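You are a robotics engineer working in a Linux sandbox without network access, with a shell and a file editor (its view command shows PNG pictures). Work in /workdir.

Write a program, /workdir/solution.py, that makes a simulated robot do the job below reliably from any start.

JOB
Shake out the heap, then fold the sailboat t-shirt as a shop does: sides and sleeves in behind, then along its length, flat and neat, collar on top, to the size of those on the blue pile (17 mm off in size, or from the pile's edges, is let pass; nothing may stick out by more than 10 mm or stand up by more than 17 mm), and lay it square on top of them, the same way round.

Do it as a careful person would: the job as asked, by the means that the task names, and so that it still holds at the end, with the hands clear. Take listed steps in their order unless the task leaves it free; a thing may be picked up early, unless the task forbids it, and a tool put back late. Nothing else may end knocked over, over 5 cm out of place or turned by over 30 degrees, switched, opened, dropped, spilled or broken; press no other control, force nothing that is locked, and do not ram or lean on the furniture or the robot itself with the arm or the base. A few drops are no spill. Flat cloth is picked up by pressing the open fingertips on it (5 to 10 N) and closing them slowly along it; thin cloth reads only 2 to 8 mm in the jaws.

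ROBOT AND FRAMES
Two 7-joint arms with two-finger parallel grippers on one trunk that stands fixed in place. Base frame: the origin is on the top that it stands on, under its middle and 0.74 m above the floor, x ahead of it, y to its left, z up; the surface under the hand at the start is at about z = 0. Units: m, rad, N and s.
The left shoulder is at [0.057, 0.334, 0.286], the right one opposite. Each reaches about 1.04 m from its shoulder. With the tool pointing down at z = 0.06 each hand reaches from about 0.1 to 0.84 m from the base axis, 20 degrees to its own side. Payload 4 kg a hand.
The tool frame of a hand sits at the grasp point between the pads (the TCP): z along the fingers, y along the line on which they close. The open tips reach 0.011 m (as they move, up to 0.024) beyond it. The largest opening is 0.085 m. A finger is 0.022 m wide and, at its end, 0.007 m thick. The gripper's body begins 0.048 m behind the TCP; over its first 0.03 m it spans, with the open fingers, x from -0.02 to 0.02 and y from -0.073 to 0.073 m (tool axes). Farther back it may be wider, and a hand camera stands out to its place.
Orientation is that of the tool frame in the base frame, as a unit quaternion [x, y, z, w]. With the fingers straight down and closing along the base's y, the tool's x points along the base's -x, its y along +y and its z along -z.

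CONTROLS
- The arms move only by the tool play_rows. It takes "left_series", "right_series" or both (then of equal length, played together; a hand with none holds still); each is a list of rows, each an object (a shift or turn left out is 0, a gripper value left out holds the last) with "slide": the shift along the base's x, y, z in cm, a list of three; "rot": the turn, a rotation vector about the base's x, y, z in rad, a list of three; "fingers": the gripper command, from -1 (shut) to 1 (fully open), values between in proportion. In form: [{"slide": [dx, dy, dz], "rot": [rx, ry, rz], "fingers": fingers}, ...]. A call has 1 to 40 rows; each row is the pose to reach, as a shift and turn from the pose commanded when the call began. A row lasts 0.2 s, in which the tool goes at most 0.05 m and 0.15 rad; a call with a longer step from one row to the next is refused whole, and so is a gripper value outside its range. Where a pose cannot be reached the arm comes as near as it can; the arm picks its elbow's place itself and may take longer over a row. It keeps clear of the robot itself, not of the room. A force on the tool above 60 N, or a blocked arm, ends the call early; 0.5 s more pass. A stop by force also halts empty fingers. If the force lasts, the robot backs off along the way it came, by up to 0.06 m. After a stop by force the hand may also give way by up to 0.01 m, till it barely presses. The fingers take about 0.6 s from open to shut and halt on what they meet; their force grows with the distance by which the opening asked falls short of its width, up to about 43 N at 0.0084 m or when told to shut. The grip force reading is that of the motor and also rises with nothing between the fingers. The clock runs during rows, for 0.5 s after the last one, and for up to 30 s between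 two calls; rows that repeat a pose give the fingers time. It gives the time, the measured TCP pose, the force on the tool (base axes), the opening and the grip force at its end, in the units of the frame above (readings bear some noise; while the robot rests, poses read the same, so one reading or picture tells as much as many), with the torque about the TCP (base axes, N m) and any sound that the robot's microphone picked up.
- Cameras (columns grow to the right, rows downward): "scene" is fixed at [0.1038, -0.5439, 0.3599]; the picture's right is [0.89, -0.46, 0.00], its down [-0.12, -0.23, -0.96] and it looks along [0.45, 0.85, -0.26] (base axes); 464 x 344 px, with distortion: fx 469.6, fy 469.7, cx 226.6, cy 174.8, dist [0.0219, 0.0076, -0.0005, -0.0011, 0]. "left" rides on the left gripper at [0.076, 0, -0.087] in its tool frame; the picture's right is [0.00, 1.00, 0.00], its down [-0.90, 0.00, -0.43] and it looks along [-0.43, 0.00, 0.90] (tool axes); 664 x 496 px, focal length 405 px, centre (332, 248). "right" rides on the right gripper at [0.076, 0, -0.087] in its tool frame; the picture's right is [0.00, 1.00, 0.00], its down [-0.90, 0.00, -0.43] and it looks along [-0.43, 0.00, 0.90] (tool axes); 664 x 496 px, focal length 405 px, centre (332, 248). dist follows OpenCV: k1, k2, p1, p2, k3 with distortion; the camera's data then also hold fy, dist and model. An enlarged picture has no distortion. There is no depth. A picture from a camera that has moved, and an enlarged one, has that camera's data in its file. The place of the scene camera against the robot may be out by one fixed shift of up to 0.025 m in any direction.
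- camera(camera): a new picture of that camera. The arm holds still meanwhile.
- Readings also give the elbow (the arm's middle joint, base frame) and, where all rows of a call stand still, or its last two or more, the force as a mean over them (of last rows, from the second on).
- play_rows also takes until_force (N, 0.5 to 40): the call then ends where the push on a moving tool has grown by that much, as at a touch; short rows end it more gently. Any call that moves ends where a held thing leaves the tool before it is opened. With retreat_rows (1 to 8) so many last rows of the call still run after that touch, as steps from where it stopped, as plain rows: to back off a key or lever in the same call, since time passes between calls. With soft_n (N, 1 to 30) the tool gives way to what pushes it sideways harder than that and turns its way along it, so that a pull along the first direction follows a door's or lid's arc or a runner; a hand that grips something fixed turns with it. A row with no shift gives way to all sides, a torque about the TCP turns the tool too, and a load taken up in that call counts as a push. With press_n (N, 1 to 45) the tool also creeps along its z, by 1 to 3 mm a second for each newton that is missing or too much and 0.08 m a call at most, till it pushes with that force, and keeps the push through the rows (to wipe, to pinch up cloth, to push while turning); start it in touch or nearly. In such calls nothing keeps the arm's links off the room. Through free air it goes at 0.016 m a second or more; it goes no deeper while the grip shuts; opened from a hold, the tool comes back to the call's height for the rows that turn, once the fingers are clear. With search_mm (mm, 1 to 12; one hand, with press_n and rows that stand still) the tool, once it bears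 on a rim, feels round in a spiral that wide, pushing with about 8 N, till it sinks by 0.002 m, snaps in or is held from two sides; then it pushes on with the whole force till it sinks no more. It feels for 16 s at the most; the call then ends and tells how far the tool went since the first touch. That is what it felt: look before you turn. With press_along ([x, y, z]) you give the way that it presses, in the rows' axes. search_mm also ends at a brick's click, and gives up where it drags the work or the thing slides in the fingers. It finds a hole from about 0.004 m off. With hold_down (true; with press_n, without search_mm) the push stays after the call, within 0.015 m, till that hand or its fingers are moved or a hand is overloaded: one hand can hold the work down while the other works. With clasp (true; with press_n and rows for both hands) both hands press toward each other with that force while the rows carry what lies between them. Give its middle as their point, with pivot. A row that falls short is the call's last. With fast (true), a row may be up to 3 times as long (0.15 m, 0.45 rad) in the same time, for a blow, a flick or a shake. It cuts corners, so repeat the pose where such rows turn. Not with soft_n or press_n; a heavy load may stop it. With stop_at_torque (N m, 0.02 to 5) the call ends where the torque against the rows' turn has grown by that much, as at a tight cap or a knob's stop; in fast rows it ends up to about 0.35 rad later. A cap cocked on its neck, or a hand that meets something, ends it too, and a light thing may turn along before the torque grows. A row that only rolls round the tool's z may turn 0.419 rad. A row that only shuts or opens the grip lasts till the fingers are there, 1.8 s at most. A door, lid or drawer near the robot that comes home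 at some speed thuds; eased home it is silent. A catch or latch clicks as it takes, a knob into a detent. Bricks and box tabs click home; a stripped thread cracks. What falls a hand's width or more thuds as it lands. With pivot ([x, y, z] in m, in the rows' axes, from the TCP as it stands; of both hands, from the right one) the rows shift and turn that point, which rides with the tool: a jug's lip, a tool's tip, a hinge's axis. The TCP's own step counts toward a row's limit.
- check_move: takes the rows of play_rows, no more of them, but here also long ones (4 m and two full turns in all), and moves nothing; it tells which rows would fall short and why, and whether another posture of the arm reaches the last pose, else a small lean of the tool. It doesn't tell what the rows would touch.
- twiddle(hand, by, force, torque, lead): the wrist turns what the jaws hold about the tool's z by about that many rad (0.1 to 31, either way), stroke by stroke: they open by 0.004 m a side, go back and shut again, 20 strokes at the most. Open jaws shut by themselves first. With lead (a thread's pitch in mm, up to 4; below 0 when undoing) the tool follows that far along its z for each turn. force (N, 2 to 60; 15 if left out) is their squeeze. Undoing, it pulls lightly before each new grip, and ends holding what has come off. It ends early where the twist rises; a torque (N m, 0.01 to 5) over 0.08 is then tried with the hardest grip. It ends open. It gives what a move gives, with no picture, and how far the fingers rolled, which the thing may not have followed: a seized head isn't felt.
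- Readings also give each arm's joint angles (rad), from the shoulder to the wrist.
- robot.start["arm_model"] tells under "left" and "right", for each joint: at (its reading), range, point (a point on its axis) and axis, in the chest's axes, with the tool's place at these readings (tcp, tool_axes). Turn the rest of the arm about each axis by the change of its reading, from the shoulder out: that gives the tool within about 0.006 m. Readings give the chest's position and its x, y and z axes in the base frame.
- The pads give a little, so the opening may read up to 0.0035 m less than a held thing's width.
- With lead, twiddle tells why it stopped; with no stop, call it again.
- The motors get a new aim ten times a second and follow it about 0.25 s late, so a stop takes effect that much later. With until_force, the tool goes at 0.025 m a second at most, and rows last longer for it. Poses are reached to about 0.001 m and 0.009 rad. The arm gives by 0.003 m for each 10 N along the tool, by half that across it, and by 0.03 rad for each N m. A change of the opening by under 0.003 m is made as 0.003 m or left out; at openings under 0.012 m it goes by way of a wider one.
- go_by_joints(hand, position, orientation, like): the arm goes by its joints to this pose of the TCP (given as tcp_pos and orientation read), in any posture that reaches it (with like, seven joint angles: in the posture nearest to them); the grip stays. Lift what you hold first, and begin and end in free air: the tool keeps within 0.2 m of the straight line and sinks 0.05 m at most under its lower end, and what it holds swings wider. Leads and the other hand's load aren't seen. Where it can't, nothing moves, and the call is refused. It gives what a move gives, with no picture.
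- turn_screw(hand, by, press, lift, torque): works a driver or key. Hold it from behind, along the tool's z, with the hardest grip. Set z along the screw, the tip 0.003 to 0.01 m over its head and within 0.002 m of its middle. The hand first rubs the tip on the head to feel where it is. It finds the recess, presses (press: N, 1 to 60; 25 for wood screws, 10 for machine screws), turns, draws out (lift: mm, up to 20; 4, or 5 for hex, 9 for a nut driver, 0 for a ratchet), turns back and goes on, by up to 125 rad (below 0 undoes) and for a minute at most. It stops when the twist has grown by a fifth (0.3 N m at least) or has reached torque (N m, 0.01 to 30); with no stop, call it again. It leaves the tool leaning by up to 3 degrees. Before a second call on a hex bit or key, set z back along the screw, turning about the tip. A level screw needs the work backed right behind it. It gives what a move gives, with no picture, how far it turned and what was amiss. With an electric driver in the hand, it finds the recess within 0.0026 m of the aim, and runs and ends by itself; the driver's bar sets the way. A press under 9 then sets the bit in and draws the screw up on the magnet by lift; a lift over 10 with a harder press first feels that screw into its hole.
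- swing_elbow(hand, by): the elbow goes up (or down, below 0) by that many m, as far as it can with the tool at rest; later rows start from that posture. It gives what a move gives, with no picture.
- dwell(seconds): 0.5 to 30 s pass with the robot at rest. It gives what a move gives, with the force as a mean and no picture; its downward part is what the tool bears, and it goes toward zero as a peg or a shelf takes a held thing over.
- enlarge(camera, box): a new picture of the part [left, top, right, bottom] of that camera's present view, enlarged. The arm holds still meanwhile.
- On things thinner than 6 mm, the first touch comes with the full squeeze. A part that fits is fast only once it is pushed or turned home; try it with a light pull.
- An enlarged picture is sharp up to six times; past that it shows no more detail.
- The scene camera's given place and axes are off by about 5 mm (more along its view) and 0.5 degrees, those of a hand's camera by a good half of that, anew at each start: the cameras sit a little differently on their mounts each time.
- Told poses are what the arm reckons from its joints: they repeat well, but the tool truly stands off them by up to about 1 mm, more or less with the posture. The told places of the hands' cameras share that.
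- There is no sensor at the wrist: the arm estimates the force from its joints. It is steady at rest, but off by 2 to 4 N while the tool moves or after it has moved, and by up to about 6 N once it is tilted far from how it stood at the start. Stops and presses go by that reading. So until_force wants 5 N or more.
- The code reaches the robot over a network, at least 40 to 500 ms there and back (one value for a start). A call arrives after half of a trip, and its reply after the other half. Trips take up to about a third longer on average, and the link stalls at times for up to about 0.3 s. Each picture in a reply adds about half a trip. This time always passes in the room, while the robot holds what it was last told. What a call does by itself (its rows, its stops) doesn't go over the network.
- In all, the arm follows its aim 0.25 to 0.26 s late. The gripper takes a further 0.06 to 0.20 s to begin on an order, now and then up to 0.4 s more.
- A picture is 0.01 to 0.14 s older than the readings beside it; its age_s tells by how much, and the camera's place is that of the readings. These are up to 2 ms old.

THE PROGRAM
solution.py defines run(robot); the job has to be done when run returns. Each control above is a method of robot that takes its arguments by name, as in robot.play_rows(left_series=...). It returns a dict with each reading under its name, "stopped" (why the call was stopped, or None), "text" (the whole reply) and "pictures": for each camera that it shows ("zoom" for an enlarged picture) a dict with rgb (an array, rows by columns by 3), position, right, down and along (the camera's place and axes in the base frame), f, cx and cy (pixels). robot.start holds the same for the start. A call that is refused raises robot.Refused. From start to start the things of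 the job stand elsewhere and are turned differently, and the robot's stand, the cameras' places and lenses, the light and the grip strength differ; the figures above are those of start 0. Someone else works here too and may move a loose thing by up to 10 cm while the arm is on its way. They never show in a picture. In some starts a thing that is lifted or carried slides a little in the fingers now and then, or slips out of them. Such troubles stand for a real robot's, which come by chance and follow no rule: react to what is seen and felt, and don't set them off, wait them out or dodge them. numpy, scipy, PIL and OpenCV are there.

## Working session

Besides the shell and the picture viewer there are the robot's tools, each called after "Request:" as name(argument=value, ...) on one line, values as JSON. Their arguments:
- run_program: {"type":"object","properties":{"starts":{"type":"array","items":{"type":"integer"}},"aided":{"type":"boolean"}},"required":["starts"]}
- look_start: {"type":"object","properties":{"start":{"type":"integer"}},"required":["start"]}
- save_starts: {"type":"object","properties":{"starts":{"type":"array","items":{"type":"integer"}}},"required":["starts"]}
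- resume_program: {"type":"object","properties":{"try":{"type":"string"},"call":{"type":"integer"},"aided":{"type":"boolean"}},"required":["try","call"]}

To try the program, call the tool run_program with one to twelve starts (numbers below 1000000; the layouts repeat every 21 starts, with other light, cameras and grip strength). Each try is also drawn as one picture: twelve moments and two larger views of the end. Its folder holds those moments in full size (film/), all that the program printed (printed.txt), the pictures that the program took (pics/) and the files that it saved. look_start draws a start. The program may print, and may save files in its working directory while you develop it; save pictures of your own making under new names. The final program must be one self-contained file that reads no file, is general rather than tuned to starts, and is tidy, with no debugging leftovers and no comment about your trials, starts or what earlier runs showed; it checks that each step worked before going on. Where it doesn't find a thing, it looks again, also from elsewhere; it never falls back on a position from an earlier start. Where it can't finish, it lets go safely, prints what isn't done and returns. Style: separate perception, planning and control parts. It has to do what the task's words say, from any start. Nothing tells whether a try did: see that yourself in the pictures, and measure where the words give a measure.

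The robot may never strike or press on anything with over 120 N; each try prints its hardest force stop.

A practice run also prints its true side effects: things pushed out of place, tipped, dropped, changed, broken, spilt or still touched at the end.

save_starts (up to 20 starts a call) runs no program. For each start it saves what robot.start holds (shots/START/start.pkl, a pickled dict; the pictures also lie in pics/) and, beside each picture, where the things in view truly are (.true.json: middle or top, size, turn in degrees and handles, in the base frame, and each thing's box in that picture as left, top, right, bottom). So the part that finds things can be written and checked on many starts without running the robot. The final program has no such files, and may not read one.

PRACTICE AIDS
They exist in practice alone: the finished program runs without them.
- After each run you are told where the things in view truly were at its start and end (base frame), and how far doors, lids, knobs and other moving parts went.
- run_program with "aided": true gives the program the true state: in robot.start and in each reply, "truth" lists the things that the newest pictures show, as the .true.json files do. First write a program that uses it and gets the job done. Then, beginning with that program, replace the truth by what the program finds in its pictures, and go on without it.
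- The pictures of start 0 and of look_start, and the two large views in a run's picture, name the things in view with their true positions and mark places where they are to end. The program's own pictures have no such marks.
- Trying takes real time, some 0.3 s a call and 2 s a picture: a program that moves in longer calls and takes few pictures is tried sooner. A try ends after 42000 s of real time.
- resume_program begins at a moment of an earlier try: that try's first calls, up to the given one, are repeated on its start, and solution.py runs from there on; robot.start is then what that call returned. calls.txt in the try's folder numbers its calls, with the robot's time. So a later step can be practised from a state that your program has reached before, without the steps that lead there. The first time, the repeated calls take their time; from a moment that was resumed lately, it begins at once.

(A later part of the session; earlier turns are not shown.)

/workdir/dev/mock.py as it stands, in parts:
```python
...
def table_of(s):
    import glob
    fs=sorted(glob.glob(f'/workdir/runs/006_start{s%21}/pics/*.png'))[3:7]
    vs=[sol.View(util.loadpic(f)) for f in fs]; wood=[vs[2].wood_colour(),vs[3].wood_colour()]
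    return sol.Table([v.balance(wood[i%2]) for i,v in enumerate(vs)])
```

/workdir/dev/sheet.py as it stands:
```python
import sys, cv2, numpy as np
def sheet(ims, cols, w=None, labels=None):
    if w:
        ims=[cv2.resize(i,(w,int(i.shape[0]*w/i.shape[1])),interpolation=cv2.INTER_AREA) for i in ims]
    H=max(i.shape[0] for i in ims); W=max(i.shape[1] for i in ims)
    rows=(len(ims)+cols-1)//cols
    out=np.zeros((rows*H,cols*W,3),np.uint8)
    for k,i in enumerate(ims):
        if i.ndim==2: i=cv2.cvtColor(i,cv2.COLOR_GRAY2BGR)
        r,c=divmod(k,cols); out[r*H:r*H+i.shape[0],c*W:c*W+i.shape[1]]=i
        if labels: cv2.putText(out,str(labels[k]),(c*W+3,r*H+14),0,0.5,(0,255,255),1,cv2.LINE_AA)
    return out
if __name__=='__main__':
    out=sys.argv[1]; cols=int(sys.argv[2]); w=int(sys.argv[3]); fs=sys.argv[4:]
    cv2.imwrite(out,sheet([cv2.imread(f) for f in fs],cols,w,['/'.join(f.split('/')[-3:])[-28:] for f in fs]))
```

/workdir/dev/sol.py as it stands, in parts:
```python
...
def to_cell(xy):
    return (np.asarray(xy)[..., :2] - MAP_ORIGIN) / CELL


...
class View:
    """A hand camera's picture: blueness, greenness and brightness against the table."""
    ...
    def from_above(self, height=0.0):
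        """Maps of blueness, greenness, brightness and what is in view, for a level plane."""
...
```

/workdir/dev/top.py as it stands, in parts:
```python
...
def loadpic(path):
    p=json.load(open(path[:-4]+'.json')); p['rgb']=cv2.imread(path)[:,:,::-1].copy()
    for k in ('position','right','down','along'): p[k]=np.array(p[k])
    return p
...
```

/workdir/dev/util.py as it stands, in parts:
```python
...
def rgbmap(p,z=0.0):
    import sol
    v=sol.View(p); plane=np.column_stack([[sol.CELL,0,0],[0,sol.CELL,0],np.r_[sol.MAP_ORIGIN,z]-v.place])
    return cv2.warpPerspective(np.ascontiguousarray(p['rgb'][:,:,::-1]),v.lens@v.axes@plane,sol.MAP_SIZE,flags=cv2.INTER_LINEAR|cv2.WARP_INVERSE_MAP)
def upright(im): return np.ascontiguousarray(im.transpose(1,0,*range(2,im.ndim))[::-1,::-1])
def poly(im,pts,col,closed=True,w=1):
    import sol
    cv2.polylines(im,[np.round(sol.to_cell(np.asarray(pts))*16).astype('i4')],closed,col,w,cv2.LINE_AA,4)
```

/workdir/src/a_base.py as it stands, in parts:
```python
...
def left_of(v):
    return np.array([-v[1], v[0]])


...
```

Request:
run_program(starts=[0,1,3,4,5,7,9,10,16,17,19,20])

```text
start 0: the program ran to its end; ended at 29 s after 17 calls; force stops 0; side effects: none; picture: runs/008_start0/film.png
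truly, at the start (base frame, m): sailboat t-shirt middle [0.446, -0.018, 0.032], its own corners (two of the hem, then the upper outer ends) [[0.524, -0.003, 0.001], [0.453, -0.02, 0.001], [0.385, 0.074, 0.001], [0.51, -0.087, 0.001]], the middle of its top edge [0.36, -0.006, 0.005], 21% lying open; folded t-shirt middle [0.266, 0.206, 0.031], turned -165.0 degrees; folded t-shirt middle [0.278, 0.196, 0.01], turned -168.0 degrees
truly, at the end (base frame, m): sailboat t-shirt middle [0.446, -0.018, 0.032], its own corners (two of the hem, then the upper outer ends) [[0.524, -0.003, 0.001], [0.453, -0.02, 0.001], [0.385, 0.074, 0.001], [0.51, -0.087, 0.001]], the middle of its top edge [0.36, -0.006, 0.005], 21% lying open; folded t-shirt middle [0.266, 0.206, 0.031], turned -165.0 degrees; folded t-shirt middle [0.278, 0.196, 0.01], turned -168.0 degrees

start 1: the program ran to its end; ended at 33 s after 17 calls; force stops 0; side effects: none; picture: runs/008_start1/film.png
truly, at the start (base frame, m): sailboat t-shirt middle [0.372, -0.062, 0.032], its own corners (two of the hem, then the upper outer ends) [[0.451, -0.067, 0.001], [0.378, -0.066, 0.001], [0.335, 0.042, 0.001], [0.417, -0.145, 0.001]], the middle of its top edge [0.292, -0.029, 0.005], 21% lying open; folded t-shirt middle [0.321, 0.262, 0.031], turned -176.0 degrees; folded t-shirt middle [0.328, 0.25, 0.01], turned -179.0 degrees
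truly, at the end (base frame, m): sailboat t-shirt middle [0.372, -0.062, 0.032], its own corners (two of the hem, then the upper outer ends) [[0.451, -0.067, 0.001], [0.378, -0.066, 0.001], [0.335, 0.042, 0.001], [0.417, -0.145, 0.001]], the middle of its top edge [0.292, -0.029, 0.005], 21% lying open; folded t-shirt middle [0.321, 0.262, 0.031], turned -176.0 degrees; folded t-shirt middle [0.328, 0.25, 0.01], turned -179.0 degrees

start 3: the program ran to its end; ended at 25 s after 17 calls; force stops 0; side effects: none; picture: runs/008_start3/film.png
truly, at the start (base frame, m): sailboat t-shirt middle [0.602, -0.077, 0.032], its own corners (two of the hem, then the upper outer ends) [[0.681, -0.073, 0.001], [0.609, -0.081, 0.001], [0.552, 0.021, 0.001], [0.657, -0.154, 0.001]], the middle of its top edge [0.518, -0.055, 0.005], 21% lying open; folded t-shirt middle [0.394, 0.252, 0.031], turned -166.0 degrees; folded t-shirt middle [0.406, 0.242, 0.01], turned -169.0 degrees
truly, at the end (base frame, m): sailboat t-shirt middle [0.602, -0.077, 0.032], its own corners (two of the hem, then the upper outer ends) [[0.681, -0.073, 0.001], [0.609, -0.081, 0.001], [0.552, 0.021, 0.001], [0.657, -0.154, 0.001]], the middle of its top edge [0.518, -0.055, 0.005], 21% lying open; folded t-shirt middle [0.394, 0.252, 0.031], turned -166.0 degrees; folded t-shirt middle [0.406, 0.242, 0.01], turned -169.0 degrees

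start 4: the program ran to its end; ended at 32 s after 18 calls; force stops 0; side effects: none; picture: runs/008_start4/film.png
truly, at the start (base frame, m): sailboat t-shirt middle [0.443, -0.03, 0.032], its own corners (two of the hem, then the upper outer ends) [[0.52, -0.009, 0.001], [0.45, -0.032, 0.001], [0.374, 0.056, 0.001], [0.513, -0.094, 0.001]], the middle of its top edge [0.356, -0.025, 0.005], 21% lying open; folded t-shirt middle [0.259, 0.216, 0.031], turned -169.0 degrees; folded t-shirt middle [0.272, 0.206, 0.01], turned -171.0 degrees
truly, at the end (base frame, m): sailboat t-shirt middle [0.443, -0.03, 0.032], its own corners (two of the hem, then the upper outer ends) [[0.52, -0.009, 0.001], [0.45, -0.032, 0.001], [0.374, 0.056, 0.001], [0.513, -0.094, 0.001]], the middle of its top edge [0.356, -0.025, 0.005], 21% lying open; folded t-shirt middle [0.259, 0.216, 0.031], turned -169.0 degrees; folded t-shirt middle [0.272, 0.206, 0.01], turned -171.0 degrees

start 5: the program ran to its end; ended at 45 s after 19 calls; force stops 0; side effects: none; picture: runs/008_start5/film.png
truly, at the start (base frame, m): sailboat t-shirt middle [0.294, -0.326, 0.032], its own corners (two of the hem, then the upper outer ends) [[0.344, -0.388, 0.001], [0.295, -0.334, 0.001], [0.346, -0.228, 0.001], [0.264, -0.415, 0.001]], the middle of its top edge [0.264, -0.245, 0.005], 21% lying open; folded t-shirt middle [0.256, -0.073, 0.031], turned 130.0 degrees; folded t-shirt middle [0.247, -0.078, 0.01], turned 128.0 degrees
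truly, at the end (base frame, m): sailboat t-shirt middle [0.294, -0.326, 0.032], its own corners (two of the hem, then the upper outer ends) [[0.344, -0.388, 0.001], [0.295, -0.334, 0.001], [0.346, -0.228, 0.001], [0.264, -0.415, 0.001]], the middle of its top edge [0.264, -0.245, 0.005], 21% lying open; folded t-shirt middle [0.256, -0.073, 0.031], turned 130.0 degrees; folded t-shirt middle [0.247, -0.078, 0.01], turned 128.0 degrees

start 7: the program ran to its end; ended at 27 s after 17 calls; force stops 0; side effects: none; picture: runs/008_start7/film.png
truly, at the start (base frame, m): sailboat t-shirt middle [0.598, -0.029, 0.032], its own corners (two of the hem, then the upper outer ends) [[0.677, -0.038, 0.001], [0.605, -0.033, 0.001], [0.566, 0.077, 0.001], [0.64, -0.114, 0.001]], the middle of its top edge [0.52, 0.008, 0.005], 21% lying open; folded t-shirt middle [0.345, 0.228, 0.031], turned 158.0 degrees; folded t-shirt middle [0.35, 0.219, 0.01], turned 155.0 degrees
truly, at the end (base frame, m): sailboat t-shirt middle [0.598, -0.029, 0.032], its own corners (two of the hem, then the upper outer ends) [[0.677, -0.038, 0.001], [0.605, -0.033, 0.001], [0.566, 0.077, 0.001], [0.64, -0.114, 0.001]], the middle of its top edge [0.52, 0.008, 0.005], 21% lying open; folded t-shirt middle [0.345, 0.228, 0.031], turned 158.0 degrees; folded t-shirt middle [0.35, 0.219, 0.01], turned 155.0 degrees

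start 9: the program ran to its end; ended at 30 s after 19 calls; force stops 0; side effects: none; picture: runs/008_start9/film.png
truly, at the start (base frame, m): sailboat t-shirt middle [0.536, -0.044, 0.032], its own corners (two of the hem, then the upper outer ends) [[0.613, -0.027, 0.001], [0.543, -0.046, 0.001], [0.471, 0.046, 0.001], [0.602, -0.111, 0.001]], the middle of its top edge [0.449, -0.034, 0.005], 20% lying open; folded t-shirt middle [0.375, 0.197, 0.031], turned 176.0 degrees; folded t-shirt middle [0.374, 0.187, 0.01], turned 174.0 degrees
truly, at the end (base frame, m): sailboat t-shirt middle [0.536, -0.044, 0.032], its own corners (two of the hem, then the upper outer ends) [[0.613, -0.027, 0.001], [0.543, -0.046, 0.001], [0.471, 0.046, 0.001], [0.602, -0.111, 0.001]], the middle of its top edge [0.449, -0.034, 0.005], 20% lying open; folded t-shirt middle [0.375, 0.197, 0.031], turned 176.0 degrees; folded t-shirt middle [0.374, 0.187, 0.01], turned 174.0 degrees

start 10: the program ran to its end; ended at 5 s after 1 calls; force stops 1, the hardest at 60 N; side effects: none; picture: runs/008_start10/film.png
truly, at the start (base frame, m): sailboat t-shirt middle [0.381, -0.313, 0.032], its own corners (two of the hem, then the upper outer ends) [[0.445, -0.36, 0.001], [0.384, -0.32, 0.001], [0.406, -0.205, 0.001], [0.375, -0.407, 0.001]], the middle of its top edge [0.331, -0.242, 0.005], 20% lying open; folded t-shirt middle [0.535, -0.015, 0.031], turned 131.0 degrees; folded t-shirt middle [0.528, -0.021, 0.01], turned 128.0 degrees
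truly, at the end (base frame, m): sailboat t-shirt middle [0.381, -0.313, 0.032], its own corners (two of the hem, then the upper outer ends) [[0.445, -0.36, 0.001], [0.384, -0.32, 0.001], [0.406, -0.205, 0.001], [0.375, -0.407, 0.001]], the middle of its top edge [0.331, -0.242, 0.005], 20% lying open

start 16: the program ran to its end; ended at 37 s after 20 calls; force stops 0; side effects: none; picture: runs/008_start16/film.png
truly, at the start (base frame, m): sailboat t-shirt middle [0.382, -0.281, 0.032], its own corners (two of the hem, then the upper outer ends) [[0.454, -0.314, 0.001], [0.386, -0.287, 0.001], [0.385, -0.171, 0.001], [0.394, -0.375, 0.001]], the middle of its top edge [0.319, -0.221, 0.005], 21% lying open; folded t-shirt middle [0.496, 0.022, 0.031], turned 144.0 degrees; folded t-shirt middle [0.496, 0.006, 0.01], turned 142.0 degrees
truly, at the end (base frame, m): sailboat t-shirt middle [0.382, -0.281, 0.032], its own corners (two of the hem, then the upper outer ends) [[0.454, -0.314, 0.001], [0.386, -0.287, 0.001], [0.385, -0.171, 0.001], [0.394, -0.375, 0.001]], the middle of its top edge [0.319, -0.221, 0.005], 21% lying open; folded t-shirt middle [0.496, 0.022, 0.031], turned 144.0 degrees; folded t-shirt middle [0.496, 0.006, 0.01], turned 142.0 degrees

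start 17: the program ran to its end; ended at 32 s after 16 calls; force stops 0; side effects: none; picture: runs/008_start17/film.png
truly, at the start (base frame, m): sailboat t-shirt middle [0.275, -0.418, 0.032], its own corners (two of the hem, then the upper outer ends) [[0.276, -0.497, 0.001], [0.271, -0.424, 0.001], [0.375, -0.372, 0.001], [0.196, -0.47, 0.001]], the middle of its top edge [0.301, -0.335, 0.005], 21% lying open; folded t-shirt middle [0.571, -0.204, 0.031], turned 97.0 degrees; folded t-shirt middle [0.56, -0.213, 0.01], turned 94.0 degrees
truly, at the end (base frame, m): sailboat t-shirt middle [0.275, -0.418, 0.032], its own corners (two of the hem, then the upper outer ends) [[0.276, -0.497, 0.001], [0.271, -0.424, 0.001], [0.375, -0.372, 0.001], [0.196, -0.47, 0.001]], the middle of its top edge [0.301, -0.335, 0.005], 21% lying open; folded t-shirt middle [0.571, -0.204, 0.031], turned 97.0 degrees; folded t-shirt middle [0.56, -0.213, 0.01], turned 94.0 degrees

start 19: the program ran to its end; ended at 32 s after 17 calls; force stops 0; side effects: none; picture: runs/008_start19/film.png
truly, at the start (base frame, m): sailboat t-shirt middle [0.478, 0.224, 0.032], its own corners (two of the hem, then the upper outer ends) [[0.535, 0.278, 0.001], [0.485, 0.226, 0.001], [0.376, 0.268, 0.001], [0.569, 0.2, 0.001]], the middle of its top edge [0.399, 0.188, 0.005], 21% lying open; folded t-shirt middle [0.21, 0.199, 0.031], turned -144.0 degrees; folded t-shirt middle [0.214, 0.19, 0.01], turned -147.0 degrees
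truly, at the end (base frame, m): sailboat t-shirt middle [0.478, 0.224, 0.032], its own corners (two of the hem, then the upper outer ends) [[0.535, 0.278, 0.001], [0.485, 0.226, 0.001], [0.376, 0.268, 0.001], [0.569, 0.2, 0.001]], the middle of its top edge [0.399, 0.188, 0.005], 21% lying open; folded t-shirt middle [0.21, 0.199, 0.031], turned -144.0 degrees; folded t-shirt middle [0.214, 0.19, 0.01], turned -147.0 degrees

start 20: the program ran to its end; ended at 40 s after 21 calls; force stops 0; side effects: none; picture: runs/008_start20/film.png
truly, at the start (base frame, m): sailboat t-shirt middle [0.343, -0.383, 0.032], its own corners (two of the hem, then the upper outer ends) [[0.406, -0.43, 0.001], [0.345, -0.39, 0.001], [0.368, -0.275, 0.001], [0.336, -0.477, 0.001]], the middle of its top edge [0.293, -0.312, 0.005], 20% lying open; folded t-shirt middle [0.368, -0.031, 0.031], turned 144.0 degrees; folded t-shirt middle [0.368, -0.047, 0.01], turned 141.0 degrees
truly, at the end (base frame, m): sailboat t-shirt middle [0.343, -0.383, 0.032], its own corners (two of the hem, then the upper outer ends) [[0.406, -0.43, 0.001], [0.345, -0.39, 0.001], [0.368, -0.275, 0.001], [0.336, -0.477, 0.001]], the middle of its top edge [0.293, -0.312, 0.005], 20% lying open; folded t-shirt middle [0.368, -0.031, 0.031], turned 144.0 degrees; folded t-shirt middle [0.368, -0.047, 0.01], turned 141.0 degrees
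```

Request:
run_program(starts=[2,6,8,11,12,13,14,15,18])

```text
start 2: the program ran to its end; ended at 30 s after 19 calls; force stops 0; side effects: none; picture: runs/009_start2/film.png
truly, at the start (base frame, m): sailboat t-shirt middle [0.579, -0.032, 0.032], its own corners (two of the hem, then the upper outer ends) [[0.658, -0.039, 0.001], [0.585, -0.036, 0.001], [0.544, 0.073, 0.001], [0.622, -0.116, 0.001]], the middle of its top edge [0.499, 0.003, 0.005], 21% lying open; folded t-shirt middle [0.35, 0.158, 0.031], turned 153.0 degrees; folded t-shirt middle [0.354, 0.149, 0.01], turned 151.0 degrees
truly, at the end (base frame, m): sailboat t-shirt middle [0.579, -0.032, 0.032], its own corners (two of the hem, then the upper outer ends) [[0.658, -0.039, 0.001], [0.585, -0.036, 0.001], [0.544, 0.073, 0.001], [0.622, -0.116, 0.001]], the middle of its top edge [0.499, 0.003, 0.005], 21% lying open; folded t-shirt middle [0.35, 0.158, 0.031], turned 153.0 degrees; folded t-shirt middle [0.354, 0.149, 0.01], turned 151.0 degrees

start 6: the program ran to its end; ended at 33 s after 19 calls; force stops 0; side effects: none; picture: runs/009_start6/film.png
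truly, at the start (base frame, m): sailboat t-shirt middle [0.361, -0.025, 0.032], its own corners (two of the hem, then the upper outer ends) [[0.441, -0.026, 0.001], [0.368, -0.029, 0.001], [0.319, 0.077, 0.001], [0.411, -0.106, 0.001]], the middle of its top edge [0.279, 0.003, 0.005], 20% lying open; folded t-shirt middle [0.257, 0.268, 0.031], turned 177.0 degrees
truly, at the end (base frame, m): sailboat t-shirt middle [0.361, -0.025, 0.032], its own corners (two of the hem, then the upper outer ends) [[0.441, -0.026, 0.001], [0.368, -0.029, 0.001], [0.319, 0.077, 0.001], [0.411, -0.106, 0.001]], the middle of its top edge [0.279, 0.003, 0.005], 20% lying open; folded t-shirt middle [0.257, 0.268, 0.031], turned 177.0 degrees; folded t-shirt middle [0.257, 0.258, 0.01], turned 174.0 degrees

start 8: the program ran to its end; ended at 27 s after 17 calls; force stops 0; side effects: none; picture: runs/009_start8/film.png
truly, at the start (base frame, m): sailboat t-shirt middle [0.635, -0.042, 0.032], its own corners (two of the hem, then the upper outer ends) [[0.71, -0.067, 0.001], [0.64, -0.047, 0.001], [0.626, 0.069, 0.001], [0.657, -0.133, 0.001]], the middle of its top edge [0.566, 0.011, 0.005], 21% lying open; folded t-shirt middle [0.487, 0.206, 0.031], turned -179.0 degrees; folded t-shirt middle [0.491, 0.196, 0.01], turned 178.0 degrees
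truly, at the end (base frame, m): sailboat t-shirt middle [0.635, -0.042, 0.032], its own corners (two of the hem, then the upper outer ends) [[0.71, -0.067, 0.001], [0.64, -0.047, 0.001], [0.626, 0.069, 0.001], [0.657, -0.133, 0.001]], the middle of its top edge [0.566, 0.011, 0.005], 21% lying open; folded t-shirt middle [0.487, 0.206, 0.031], turned -179.0 degrees; folded t-shirt middle [0.491, 0.196, 0.01], turned 178.0 degrees

start 11: the program ran to its end; ended at 34 s after 17 calls; force stops 0; side effects: none; picture: runs/009_start11/film.png
truly, at the start (base frame, m): sailboat t-shirt middle [0.464, -0.034, 0.032], its own corners (two of the hem, then the upper outer ends) [[0.544, -0.034, 0.001], [0.471, -0.038, 0.001], [0.421, 0.067, 0.001], [0.515, -0.114, 0.001]], the middle of its top edge [0.382, -0.007, 0.005], 21% lying open; folded t-shirt middle [0.314, 0.26, 0.031], turned -173.0 degrees; folded t-shirt middle [0.324, 0.249, 0.01], turned -175.0 degrees
truly, at the end (base frame, m): sailboat t-shirt middle [0.464, -0.034, 0.032], its own corners (two of the hem, then the upper outer ends) [[0.544, -0.034, 0.001], [0.471, -0.038, 0.001], [0.421, 0.067, 0.001], [0.515, -0.114, 0.001]], the middle of its top edge [0.382, -0.007, 0.005], 21% lying open; folded t-shirt middle [0.314, 0.26, 0.031], turned -173.0 degrees; folded t-shirt middle [0.324, 0.249, 0.01], turned -175.0 degrees

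start 12: the program ran to its end; ended at 33 s after 19 calls; force stops 0; side effects: none; picture: runs/009_start12/film.png
truly, at the start (base frame, m): sailboat t-shirt middle [0.646, -0.05, 0.032], its own corners (two of the hem, then the upper outer ends) [[0.725, -0.05, 0.001], [0.652, -0.054, 0.001], [0.601, 0.051, 0.001], [0.696, -0.13, 0.001]], the middle of its top edge [0.563, -0.023, 0.005], 21% lying open; folded t-shirt middle [0.521, 0.256, 0.031], turned -174.0 degrees; folded t-shirt middle [0.529, 0.244, 0.01], turned -177.0 degrees
truly, at the end (base frame, m): sailboat t-shirt middle [0.646, -0.05, 0.032], its own corners (two of the hem, then the upper outer ends) [[0.725, -0.05, 0.001], [0.652, -0.054, 0.001], [0.601, 0.051, 0.001], [0.696, -0.13, 0.001]], the middle of its top edge [0.563, -0.023, 0.005], 21% lying open; folded t-shirt middle [0.521, 0.256, 0.031], turned -174.0 degrees; folded t-shirt middle [0.529, 0.244, 0.01], turned -177.0 degrees

start 13: the program ran to its end; ended at 31 s after 19 calls; force stops 0; side effects: none; picture: runs/009_start13/film.png
truly, at the start (base frame, m): sailboat t-shirt middle [0.507, -0.057, 0.032], its own corners (two of the hem, then the upper outer ends) [[0.586, -0.067, 0.001], [0.513, -0.061, 0.001], [0.478, 0.05, 0.001], [0.546, -0.143, 0.001]], the middle of its top edge [0.429, -0.018, 0.005], 21% lying open; folded t-shirt middle [0.292, 0.247, 0.031], turned -165.0 degrees; folded t-shirt middle [0.304, 0.237, 0.01], turned -168.0 degrees
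truly, at the end (base frame, m): sailboat t-shirt middle [0.507, -0.057, 0.032], its own corners (two of the hem, then the upper outer ends) [[0.586, -0.067, 0.001], [0.513, -0.061, 0.001], [0.478, 0.05, 0.001], [0.546, -0.143, 0.001]], the middle of its top edge [0.429, -0.018, 0.005], 21% lying open; folded t-shirt middle [0.292, 0.247, 0.031], turned -165.0 degrees; folded t-shirt middle [0.304, 0.237, 0.01], turned -168.0 degrees

start 14: the program ran to its end; ended at 34 s after 17 calls; force stops 0; side effects: none; picture: runs/009_start14/film.png
truly, at the start (base frame, m): sailboat t-shirt middle [0.5, -0.03, 0.032], its own corners (two of the hem, then the upper outer ends) [[0.577, -0.01, 0.001], [0.507, -0.032, 0.001], [0.432, 0.057, 0.001], [0.569, -0.094, 0.001]], the middle of its top edge [0.413, -0.024, 0.005], 20% lying open; folded t-shirt middle [0.246, 0.138, 0.031], turned -152.0 degrees; folded t-shirt middle [0.25, 0.132, 0.01], turned -155.0 degrees
truly, at the end (base frame, m): sailboat t-shirt middle [0.5, -0.03, 0.032], its own corners (two of the hem, then the upper outer ends) [[0.577, -0.01, 0.001], [0.507, -0.032, 0.001], [0.432, 0.057, 0.001], [0.569, -0.094, 0.001]], the middle of its top edge [0.413, -0.024, 0.005], 20% lying open; folded t-shirt middle [0.246, 0.138, 0.031], turned -152.0 degrees; folded t-shirt middle [0.25, 0.132, 0.01], turned -155.0 degrees

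start 15: the program ran to its end; ended at 27 s after 17 calls; force stops 0; side effects: none; picture: runs/009_start15/film.png
truly, at the start (base frame, m): sailboat t-shirt middle [0.644, -0.038, 0.032], its own corners (two of the hem, then the upper outer ends) [[0.723, -0.032, 0.001], [0.651, -0.042, 0.001], [0.592, 0.059, 0.001], [0.701, -0.114, 0.001]], the middle of its top edge [0.56, -0.018, 0.005], 20% lying open; folded t-shirt middle [0.441, 0.162, 0.031], turned -169.0 degrees; folded t-shirt middle [0.453, 0.151, 0.01], turned -172.0 degrees
truly, at the end (base frame, m): sailboat t-shirt middle [0.644, -0.038, 0.032], its own corners (two of the hem, then the upper outer ends) [[0.723, -0.032, 0.001], [0.651, -0.042, 0.001], [0.592, 0.059, 0.001], [0.701, -0.114, 0.001]], the middle of its top edge [0.56, -0.018, 0.005], 20% lying open; folded t-shirt middle [0.441, 0.162, 0.031], turned -169.0 degrees; folded t-shirt middle [0.453, 0.151, 0.01], turned -172.0 degrees

start 18: the program ran to its end; ended at 28 s after 19 calls; force stops 0; side effects: none; picture: runs/009_start18/film.png
truly, at the start (base frame, m): sailboat t-shirt middle [0.62, -0.055, 0.032], its own corners (two of the hem, then the upper outer ends) [[0.699, -0.048, 0.001], [0.627, -0.059, 0.001], [0.567, 0.041, 0.001], [0.678, -0.13, 0.001]], the middle of its top edge [0.536, -0.036, 0.005], 21% lying open; folded t-shirt middle [0.437, 0.267, 0.031], turned 176.0 degrees; folded t-shirt middle [0.436, 0.257, 0.01], turned 173.0 degrees
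truly, at the end (base frame, m): sailboat t-shirt middle [0.62, -0.055, 0.032], its own corners (two of the hem, then the upper outer ends) [[0.699, -0.048, 0.001], [0.627, -0.059, 0.001], [0.567, 0.041, 0.001], [0.678, -0.13, 0.001]], the middle of its top edge [0.536, -0.036, 0.005], 21% lying open; folded t-shirt middle [0.437, 0.267, 0.031], turned 176.0 degrees; folded t-shirt middle [0.436, 0.257, 0.01], turned 173.0 degrees
```

```bash
cd /workdir; ls runs | tail -22 | tr '\n' ' '; for s in $(seq 0 20); do f=$(ls -d runs/00[89]_start$s)/log.txt; echo "== $s $(head -1 $f | cut -c1-60)"; grep -E "PILE|Failure|Error|REFUSED|!!|EMPTY" $f | sed -E 's/np.float64//g; s/([0-9]\.[0-9]{4})[0-9]+/\1/g; s/ l:.*!!/ !!/' | cut -c1-220; grep SWIVEL $f | cut -d' ' -f2-4 | tr '\n' ' '; echo; done
```

```text
007_start81 008_start0 008_start1 008_start10 008_start16 008_start17 008_start19 008_start20 008_start3 008_start4 008_start5 008_start7 008_start9 009_start11 009_start12 009_start13 009_start14 009_start15 009_start18 009_start2 009_start6 009_start8 == 0 variant 9 /workdir/runs/008_start0 09:09:35
EMPTY [0.0, 0.0]
PILE (array([0.002, 0.002]), (0.0174), (0.1857), (0.2248)) h None
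survey [1.12, 1.14] pile [0.94, 0.31] heap [1.04, 0.44] park [0.04, 0.9] low [0.33, 1.17] park [0.03, 0.84] low [0.32, 1.14] 
== 1 variant 11 /workdir/runs/008_start1 09:09:36
EMPTY [0.0, 0.0]
PILE (array([-0.   , -0.002]), (0.0133), (0.1835), (0.2233)) h None
survey [1.12, 1.13] pile [0.54, 0.71] heap [0.96, 0.82] park [0.21, 0.35] low [0.46, 0.17] park [0.22, 0.41] low [0.47, 0.16] 
== 2 variant 14 /workdir/runs/009_start2 09:12:19
#7 swing_elbow n=0 {'hand': 'left', 'by': 0.3} real=4 t=10.2 !! left hand out of reach, approached as far as the arm can: row 1
#8 swing_elbow n=0 {'hand': 'right', 'by': 0.3} real=3 t=11.6 r:[0.455, -0.17, 0.463] w=0.0851 g=0.1 F=[1.4, 0.8, 0.4] q=[-0.2, 0.2, -0.9, 1.2, 0.3, 1.6, 2.4] e=[0.15, -0.36, 0.7] !! right hand out of reach, approached a
EMPTY [0.0, 0.0]
PILE (array([ 0.001, -0.002]), (0.0248), (0.1830), (0.2232)) h 0.031
survey [1.09, 1.1] raised [0.9, 0.92] pile [0.78, 0.91] heap [0.34, 0.83] park [0.12, 0.13] low [0.2, 0.59] park [0.11, 0.11] low [0.21, 0.56] 
== 3 variant 7 /workdir/runs/008_start3 09:09:33
EMPTY [0.0, 0.0]
PILE (array([0.002, 0.002]), (0.0128), (0.1860), (0.2258)) h None
survey [1.18, 1.06] pile [0.88, 1.03] heap [0.71, 0.98] park [0.33, 0.06] low [0.55, 0.45] park [0.34, 0.11] low [0.55, 0.41] 
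== 4 variant 8 /workdir/runs/008_start4 09:09:35
#7 swing_elbow n=0 {'hand': 'left', 'by': 0.3} real=3 t=9.6 !! left hand out of reach, approached as far as the arm can: row 1
EMPTY [0.0, 0.0]
PILE (array([-0.001, -0.001]), (0.0132), (0.1817), (0.2201)) h 0.027
survey [1.05, 1.02] raised [0.81, 1.02] pile [0.1, 0.64] heap [0.75, 0.74] park [0.19, 1.1] low [0.43, 1.25] park [0.15, 0.93] low [0.45, 1.17] 
== 5 variant 1 /workdir/runs/008_start5 09:08:50
EMPTY [0.0, 0.0]
PILE (array([ 0.001, -0.001]), (0.0138), (0.1857), (0.2256)) h None
survey [1.13, 1.08] pile [0.2, 0.3] heap [0.35, 1.03] park [0.07, 0.46] low [0.52, 0.92] park [0.02, 0.38] low [0.51, 0.84] 
== 6 variant 16 /workdir/runs/009_start6 09:12:19
#7 swing_elbow n=0 {'hand': 'left', 'by': 0.3} real=3 t=10.3 !! left hand out of reach, approached as far as the arm can: row 1
#8 swing_elbow n=0 {'hand': 'right', 'by': 0.3} real=2 t=11.6 r:[0.455, -0.17, 0.464] w=0.0853 g=0.0 F=[-1.1, 1.8, -1.0] q=[-0.2, 0.2, -0.9, 1.2, 0.3, 1.6, 2.4] e=[0.15, -0.36, 0.7] !! right hand out of reach, approached
EMPTY [0.0, 0.0]
PILE (array([ 0.001, -0.002]), (0.0148), (0.1844), (0.2225)) h 0.028
survey [1.12, 1.1] raised [0.94, 0.91] pile [0.71, 0.66] heap [0.07, 0.44] park [1.0, 0.01] low [0.75, 0.5] park [0.99, 0.02] low [0.73, 0.5] 
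== 7 variant 5 /workdir/runs/008_start7 09:08:52
EMPTY [0.0, 0.0]
PILE (array([-0.002,  0.001]), (0.0211), (0.1812), (0.2203)) h 0.021
survey [1.11, 1.14] pile [0.56, 0.94] heap [0.55, 1.26] park [0.47, 0.34] low [0.63, 0.23] park [0.53, 0.34] low [0.67, 0.23] 
== 8 variant 19 /workdir/runs/009_start8 09:12:44
EMPTY [0.0, 0.0]
PILE (array([-0.002, -0.004]), (0.0110), (0.1832), (0.2205)) h None
survey [1.15, 1.07] pile [0.85, 1.07] heap [0.25, 1.12] park [0.6, 0.34] low [0.26, 0.24] park [0.58, 0.33] low [0.28, 0.23] 
== 9 variant 2 /workdir/runs/008_start9 09:08:51
#7 swing_elbow n=0 {'hand': 'left', 'by': 0.3} real=4 t=9.6 !! left hand out of reach, approached as far as the arm can: row 1
#8 swing_elbow n=0 {'hand': 'right', 'by': 0.3} real=3 t=10.9 r:[0.455, -0.17, 0.463] w=0.0853 g=0.2 F=[-0.3, -0.2, 1.1] q=[-0.3, 0.3, -1.0, 1.2, 0.3, 1.6, 2.3] e=[0.16, -0.36, 0.69] !! right hand out of reach, approache
EMPTY [0.0, 0.0]
PILE (array([ 0.003, -0.004]), (0.0205), (0.1853), (0.2242)) h 0.041
survey [1.12, 1.16] raised [0.92, 0.99] pile [0.37, 0.68] heap [0.34, 1.54] park [0.6, 0.28] low [0.33, 0.29] park [0.64, 0.28] low [0.31, 0.28] 
== 10 variant 6 /workdir/runs/008_start10 09:09:32
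#1 play_rows n=28 {'fast': True} real=14 t=4.6 !! stops so far: 1, the hardest at 60 N / stopped in row 16 (right hand): the force on the tool passed its limit at 60 N (the readings are from after the stop); the commande
    raise Failure(f"a move ended short by {short:.3f} m ({self.reply['stopped'] or 'out of reach'})")
sol.Failure: a move ended short by 0.346 m (stopped in row 16 (right hand): the force on the tool passed its limit at 60 N (the readings are from after the stop); the commanded pose is now the measured one)

== 11 variant 13 /workdir/runs/009_start11 09:12:19
EMPTY [0.0, 0.0]
PILE (array([ 0.005, -0.009]), (0.0225), (0.1850), (0.2227)) h 0.021
survey [1.12, 1.1] pile [0.41, 0.71] heap [0.24, 0.96] park [0.59, 0.19] low [0.31, 0.36] park [0.63, 0.2] low [0.3, 0.35] 
== 12 variant 12 /workdir/runs/009_start12 09:12:17
#7 swing_elbow n=0 {'hand': 'left', 'by': 0.3} real=4 t=11.2 !! left hand out of reach, approached as far as the arm can: row 1
#8 swing_elbow n=0 {'hand': 'right', 'by': 0.3} real=3 t=12.7 r:[0.455, -0.17, 0.463] w=0.0853 g=0.2 F=[-0.9, -2.6, 0.3] q=[-0.2, 0.2, -0.9, 1.2, 0.3, 1.6, 2.4] e=[0.15, -0.36, 0.7] !! right hand out of reach, approached
EMPTY [0.0, 0.0]
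PILE (array([-0.001, -0.007]), (0.0152), (0.1825), (0.2213)) h None
survey [1.1, 1.12] raised [0.9, 0.92] pile [0.56, 0.88] heap [0.29, 0.98] park [0.65, 0.1] low [0.32, 0.44] park [0.65, 0.12] low [0.3, 0.39] 
== 13 variant 18 /workdir/runs/009_start13 09:12:43
#7 swing_elbow n=0 {'hand': 'left', 'by': 0.3} real=3 t=9.7 !! left hand out of reach, approached as far as the arm can: row 1
#8 swing_elbow n=0 {'hand': 'right', 'by': 0.3} real=2 t=11.0 r:[0.456, -0.17, 0.463] w=0.0851 g=0.0 F=[-1.3, 0.5, 0.7] q=[-0.2, 0.2, -1.0, 1.2, 0.3, 1.6, 2.4] e=[0.15, -0.36, 0.69] !! right hand out of reach, approached
EMPTY [0.0, 0.0]
PILE (array([ 0.001, -0.001]), (0.0128), (0.1838), (0.2213)) h 0.0430
survey [1.11, 1.16] raised [0.92, 0.95] pile [0.54, 0.67] heap [0.43, 0.71] park [0.73, 0.23] low [0.43, 0.3] park [0.73, 0.26] low [0.41, 0.3] 
== 14 variant 17 /workdir/runs/009_start14 09:12:21
EMPTY [0.0, 0.0]
PILE (array([-0.002, -0.003]), (0.0142), (0.1843), (0.2220)) h None
survey [1.07, 1.15] pile [0.76, 0.94] heap [0.71, 1.11] park [0.19, 0.31] low [0.45, 0.21] park [0.2, 0.35] low [0.46, 0.21] 
== 15 variant 15 /workdir/runs/009_start15 09:12:19
EMPTY [0.0, 0.0]
PILE (array([ 0.001, -0.001]), (0.0137), (0.1840), (0.2240)) h None
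survey [1.11, 1.11] pile [0.73, 1.06] heap [0.24, 1.0] park [0.16, 1.19] low [0.17, 1.39] park [0.15, 1.13] low [0.18, 1.3] 
== 16 variant 10 /workdir/runs/008_start16 09:09:36
#9 swing_elbow n=0 {'hand': 'left', 'by': 0.3} real=4 t=18.5 !! left hand out of reach, approached as far as the arm can: row 1
EMPTY [0.0, 0.0]
PILE (array([ 0.001, -0.001]), (0.0234), (0.1860), (0.2258)) h None
survey [1.09, 0.96] raised [0.92, 0.96] pile [0.57, 0.94] heap [0.46, 0.03] park [0.8, 0.28] low [0.97, 0.5] park [0.66, 0.26] low [0.86, 0.5] 
== 17 variant 4 /workdir/runs/008_start17 09:08:51
#9 swing_elbow n=0 {'hand': 'left', 'by': 0.3} real=5 t=20.8 !! left hand out of reach, approached as far as the arm can: row 1
EMPTY [0.0, 0.0]
PILE (array([-0.001,  0.001]), (0.0153), (0.1849), (0.2229)) h None
    raise Failure("no free way for the arms was found")
sol.Failure: no free way for the arms was found
survey [1.13, 0.96] raised [0.92, 0.96] pile [0.74, 0.61] heap [0.42, 0.43] 
== 18 variant 20 /workdir/runs/009_start18 09:12:46
#7 swing_elbow n=0 {'hand': 'left', 'by': 0.3} real=3 t=9.6 !! left hand out of reach, approached as far as the arm can: row 1
#8 swing_elbow n=0 {'hand': 'right', 'by': 0.3} real=2 t=10.8 r:[0.455, -0.169, 0.463] w=0.0852 g=0.0 F=[-0.5, -1.1, 0.2] q=[-0.2, 0.3, -1.0, 1.2, 0.3, 1.6, 2.4] e=[0.15, -0.36, 0.7] !! right hand out of reach, approache
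EMPTY [0.0, 0.0]
PILE (array([-0.001, -0.002]), (0.0173), (0.1830), (0.2229)) h None
survey [1.1, 1.13] raised [0.9, 0.96] pile [0.55, 0.94] heap [0.31, 1.0] park [0.69, 0.01] low [0.35, 0.46] park [0.66, 0.06] low [0.37, 0.46] 
== 19 variant 3 /workdir/runs/008_start19 09:08:51
EMPTY [0.0, 0.0]
PILE (array([ 0.002, -0.001]), (0.0159), (0.1820), (0.2204)) h 0.033
survey [1.03, 1.11] pile [0.81, 0.35] heap [0.26, 0.35] park [0.32, 0.61] low [0.55, 1.02] park [0.36, 0.58] low [0.57, 1.01] 
== 20 variant 0 /workdir/runs/008_start20 09:08:48
#9 swing_elbow n=0 {'hand': 'left', 'by': 0.3} real=5 t=18.1 !! left hand out of reach, approached as far as the arm can: row 1
#10 swing_elbow n=0 {'hand': 'right', 'by': 0.3} real=4 t=19.5 r:[0.455, -0.17, 0.463] w=0.0851 g=0.1 F=[-1.3, 1.6, 1.0] q=[-0.2, 0.2, -0.8, 1.2, 0.3, 1.6, 2.4] e=[0.15, -0.35, 0.7] !! right hand out of reach, approached
EMPTY [0.0, 0.0]
PILE (array([ 0.003, -0.003]), (0.0130), (0.1822), (0.2198)) h None
survey [1.1, 1.08] raised [0.9, 0.84] pile [0.55, 0.75] heap [0.35, 1.56] park [0.56, 0.03] low [0.84, 0.69] park [0.52, 0.08] low [0.74, 0.65] 
```

```bash
cd /workdir; grep -A2 CHECK runs/006_start0/log.txt | cut -c1-420 | tail -22; cat runs/008_start10/log.txt | cut -c1-520 | head -3; grep -h SWIVEL runs/00[89]*/log.txt | python3 -c "
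import sys,re,numpy as np
v=[np.array([float(x) for x in m.split(',')]) for l in sys.stdin for m in re.findall(r'array\(\[([^]]*)\]',l)]
n=np.linalg.norm(v,axis=1); print(np.percentile(n,[50,75,90,97,100]))"
python3 dev/sheet.py view/a.png 4 400 runs/008_start10/film/{00,04,08,11}*.png
```

```text
CHECK [0.4        0.08       0.15       1.57079633 0.         0.        ] [ 0.4        -0.08        0.15       -1.57079633  0.          0.        ] every row is in reach ['stopped', 'text', 'every row is in reach', 'pictures']
CHECK [0.4        0.07       0.15       1.57079633 0.         0.        ] [ 0.4        -0.07        0.15       -1.57079633  0.          0.        ] every row is in reach ['stopped', 'text', 'every row is in reach', 'pictures']
CHECK [0.4        0.06       0.15       1.57079633 0.         0.        ] [ 0.4        -0.06        0.15       -1.57079633  0.          0.        ] every row is in reach ['stopped', 'text', 'every row is in reach', 'pictures']
CHECK [0.4        0.05       0.15       1.57079633 0.         0.        ] [ 0.4        -0.05        0.15       -1.57079633  0.          0.        ] every row is in reach ['stopped', 'text', 'every row is in reach', 'pictures']
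CHECK [0.4        0.04       0.15       1.57079633 0.         0.        ] [ 0.4        -0.04        0.15       -1.57079633  0.          0.        ] left hand would fall short: row 1 (row 1: the arm would meet the other arm; short by 0.011 m and 0.052 rad; another posture of the arm reaches the last pose) ['stopped', 'text', 'left hand would fall short', 'pictures']
CHECK [0.4  0.1  0.15 0.   0.   0.  ] [ 0.4  -0.1   0.15  0.    0.    0.  ] every row is in reach ['stopped', 'text', 'every row is in reach', 'pictures']
CHECK [0.4  0.08 0.15 0.   0.   0.  ] [ 0.4  -0.08  0.15  0.    0.    0.  ] every row is in reach ['stopped', 'text', 'every row is in reach', 'pictures']
CHECK [0.4  0.07 0.15 0.   0.   0.  ] [ 0.4  -0.07  0.15  0.    0.    0.  ] every row is in reach ['stopped', 'text', 'every row is in reach', 'pictures']
CHECK [0.4  0.06 0.15 0.   0.   0.  ] [ 0.4  -0.06  0.15  0.    0.    0.  ] every row is in reach ['stopped', 'text', 'every row is in reach', 'pictures']
CHECK [0.4  0.05 0.15 0.   0.   0.  ] [ 0.4  -0.05  0.15  0.    0.    0.  ] every row is in reach ['stopped', 'text', 'every row is in reach', 'pictures']
CHECK [0.45 0.   0.15 0.   0.   0.  ] [ 0.25        0.          0.15       -1.57079633  0.          0.        ] every row is in reach ['stopped', 'text', 'every row is in reach', 'pictures']
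CHECK [0.43 0.   0.15 0.   0.   0.  ] [ 0.27        0.          0.15       -1.57079633  0.          0.        ] every row is in reach ['stopped', 'text', 'every row is in reach', 'pictures']
CHECK [0.42 0.   0.15 0.   0.   0.  ] [ 0.28        0.          0.15       -1.57079633  0.          0.        ] every row is in reach ['stopped', 'text', 'every row is in reach', 'pictures']
CHECK [0.41 0.   0.15 0.   0.   0.  ] [ 0.29        0.          0.15       -1.57079633  0.          0.        ] every row is in reach ['stopped', 'text', 'every row is in reach', 'pictures']
08:17:27
variant 6 /workdir/runs/008_start10 09:09:32
#1 play_rows n=28 {'fast': True} real=14 t=4.6 l:[0.4, 0.17, 0.454] w=0.0850 g=0.0 F=[0.7, 0.0, 0.7] q=[1.0, 0.2, 0.7, 1.2, -0.1, 1.8, -0.3] e=[0.11, 0.27, 0.7] r:[0.334, -0.482, 0.323] w=0.0850 g=0.1 F=[-0.7, 1.3, 2.6] q=[-0.3, -0.1, 0.2, 1.9, 0.0, 1.2, -1.9] e=[0.03, -0.33, 0.71] !! stops so far: 1, the hardest at 60 N / stopped in row 16 (right hand): the force on the tool passed its limit at 60 N (the readings are from after the stop); the commanded pose is now the measured one
Traceback (most recent call last):
[0.04791288 0.08660254 0.10049876 0.14299296 0.19104973]
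```

```bash
cd /workdir/dev && cat > tables.py <<'E'
import glob,pickle,sol,util,numpy as np,cv2,mock
def load(s):
    fs=glob.glob(f'/workdir/runs/00[89]_start{s%21}/table.pkl')
    return pickle.load(open(fs[0],'rb'))[0] if fs else mock.table_of(s)
if __name__=='__main__':
    ims=[]
    for s in range(21):
        T=load(s); fs=sorted(glob.glob(f'/workdir/runs/00[89]_start{s}/pics/*.png'))[3:7]
        im=np.zeros((760,540,3),'u1')
        for f in fs:
            p=util.loadpic(f); m=util.rgbmap(p); seen=sol.View(p).from_above()[3]; im[seen]=(m*(120/np.median(m[seen]))).clip(0,255).astype('u1')[seen]
        im[T.clutter]=(0,0,160); util.poly(im,T.corners,(0,255,0),w=2)
        for w in T.walls: util.poly(im,[w[:2]*w[2]+sol.left_of(w[:2]),w[:2]*w[2]-sol.left_of(w[:2])],(0,0,255),False,2)
        for p in sol.POSTS: cv2.circle(im,tuple(int(v) for v in sol.to_cell(p[:2])),int(p[2]/sol.CELL),(255,255,255),2)
        ims.append(util.upright(im)[50:,50:-50]); print(s,np.round(T.walls,3).tolist(),end='; ')
    cv2.imwrite('../view/b.png',util.sheet(ims,6,320,list(range(21))))
E
python3 tables.py
```

```text
0 [[1.0, 0.031, 0.65]]; 1 [[1.0, 0.03, 0.546]]; 2 [[1.0, 0.003, 0.733]]; 3 [[1.0, -0.003, 0.741]]; 4 [[1.0, -0.003, 0.631]]; 5 [[0.73, -0.684, 0.648]]; 6 [[1.0, -0.008, 0.529]]; 7 [[1.0, 0.016, 0.732]]; 8 [[1.0, 0.005, 0.836]]; 9 [[1.0, -0.003, 0.741]]; 10 [[0.727, -0.687, 0.651]]; 11 [[1.0, -0.003, 0.633]]; 12 [[1.0, 0.005, 0.842]]; 13 [[1.0, -0.016, 0.638]]; 14 [[1.0, -0.008, 0.638]]; 15 [[1.0, -0.0, 0.836]]; 16 [[0.739, -0.674, 0.654]]; 17 [[0.013, -1.0, 0.547]]; 18 [[1.0, 0.015, 0.734]]; 19 [[0.7, 0.714, 0.685]]; 20 [[0.7, -0.714, 0.635]]; 
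```

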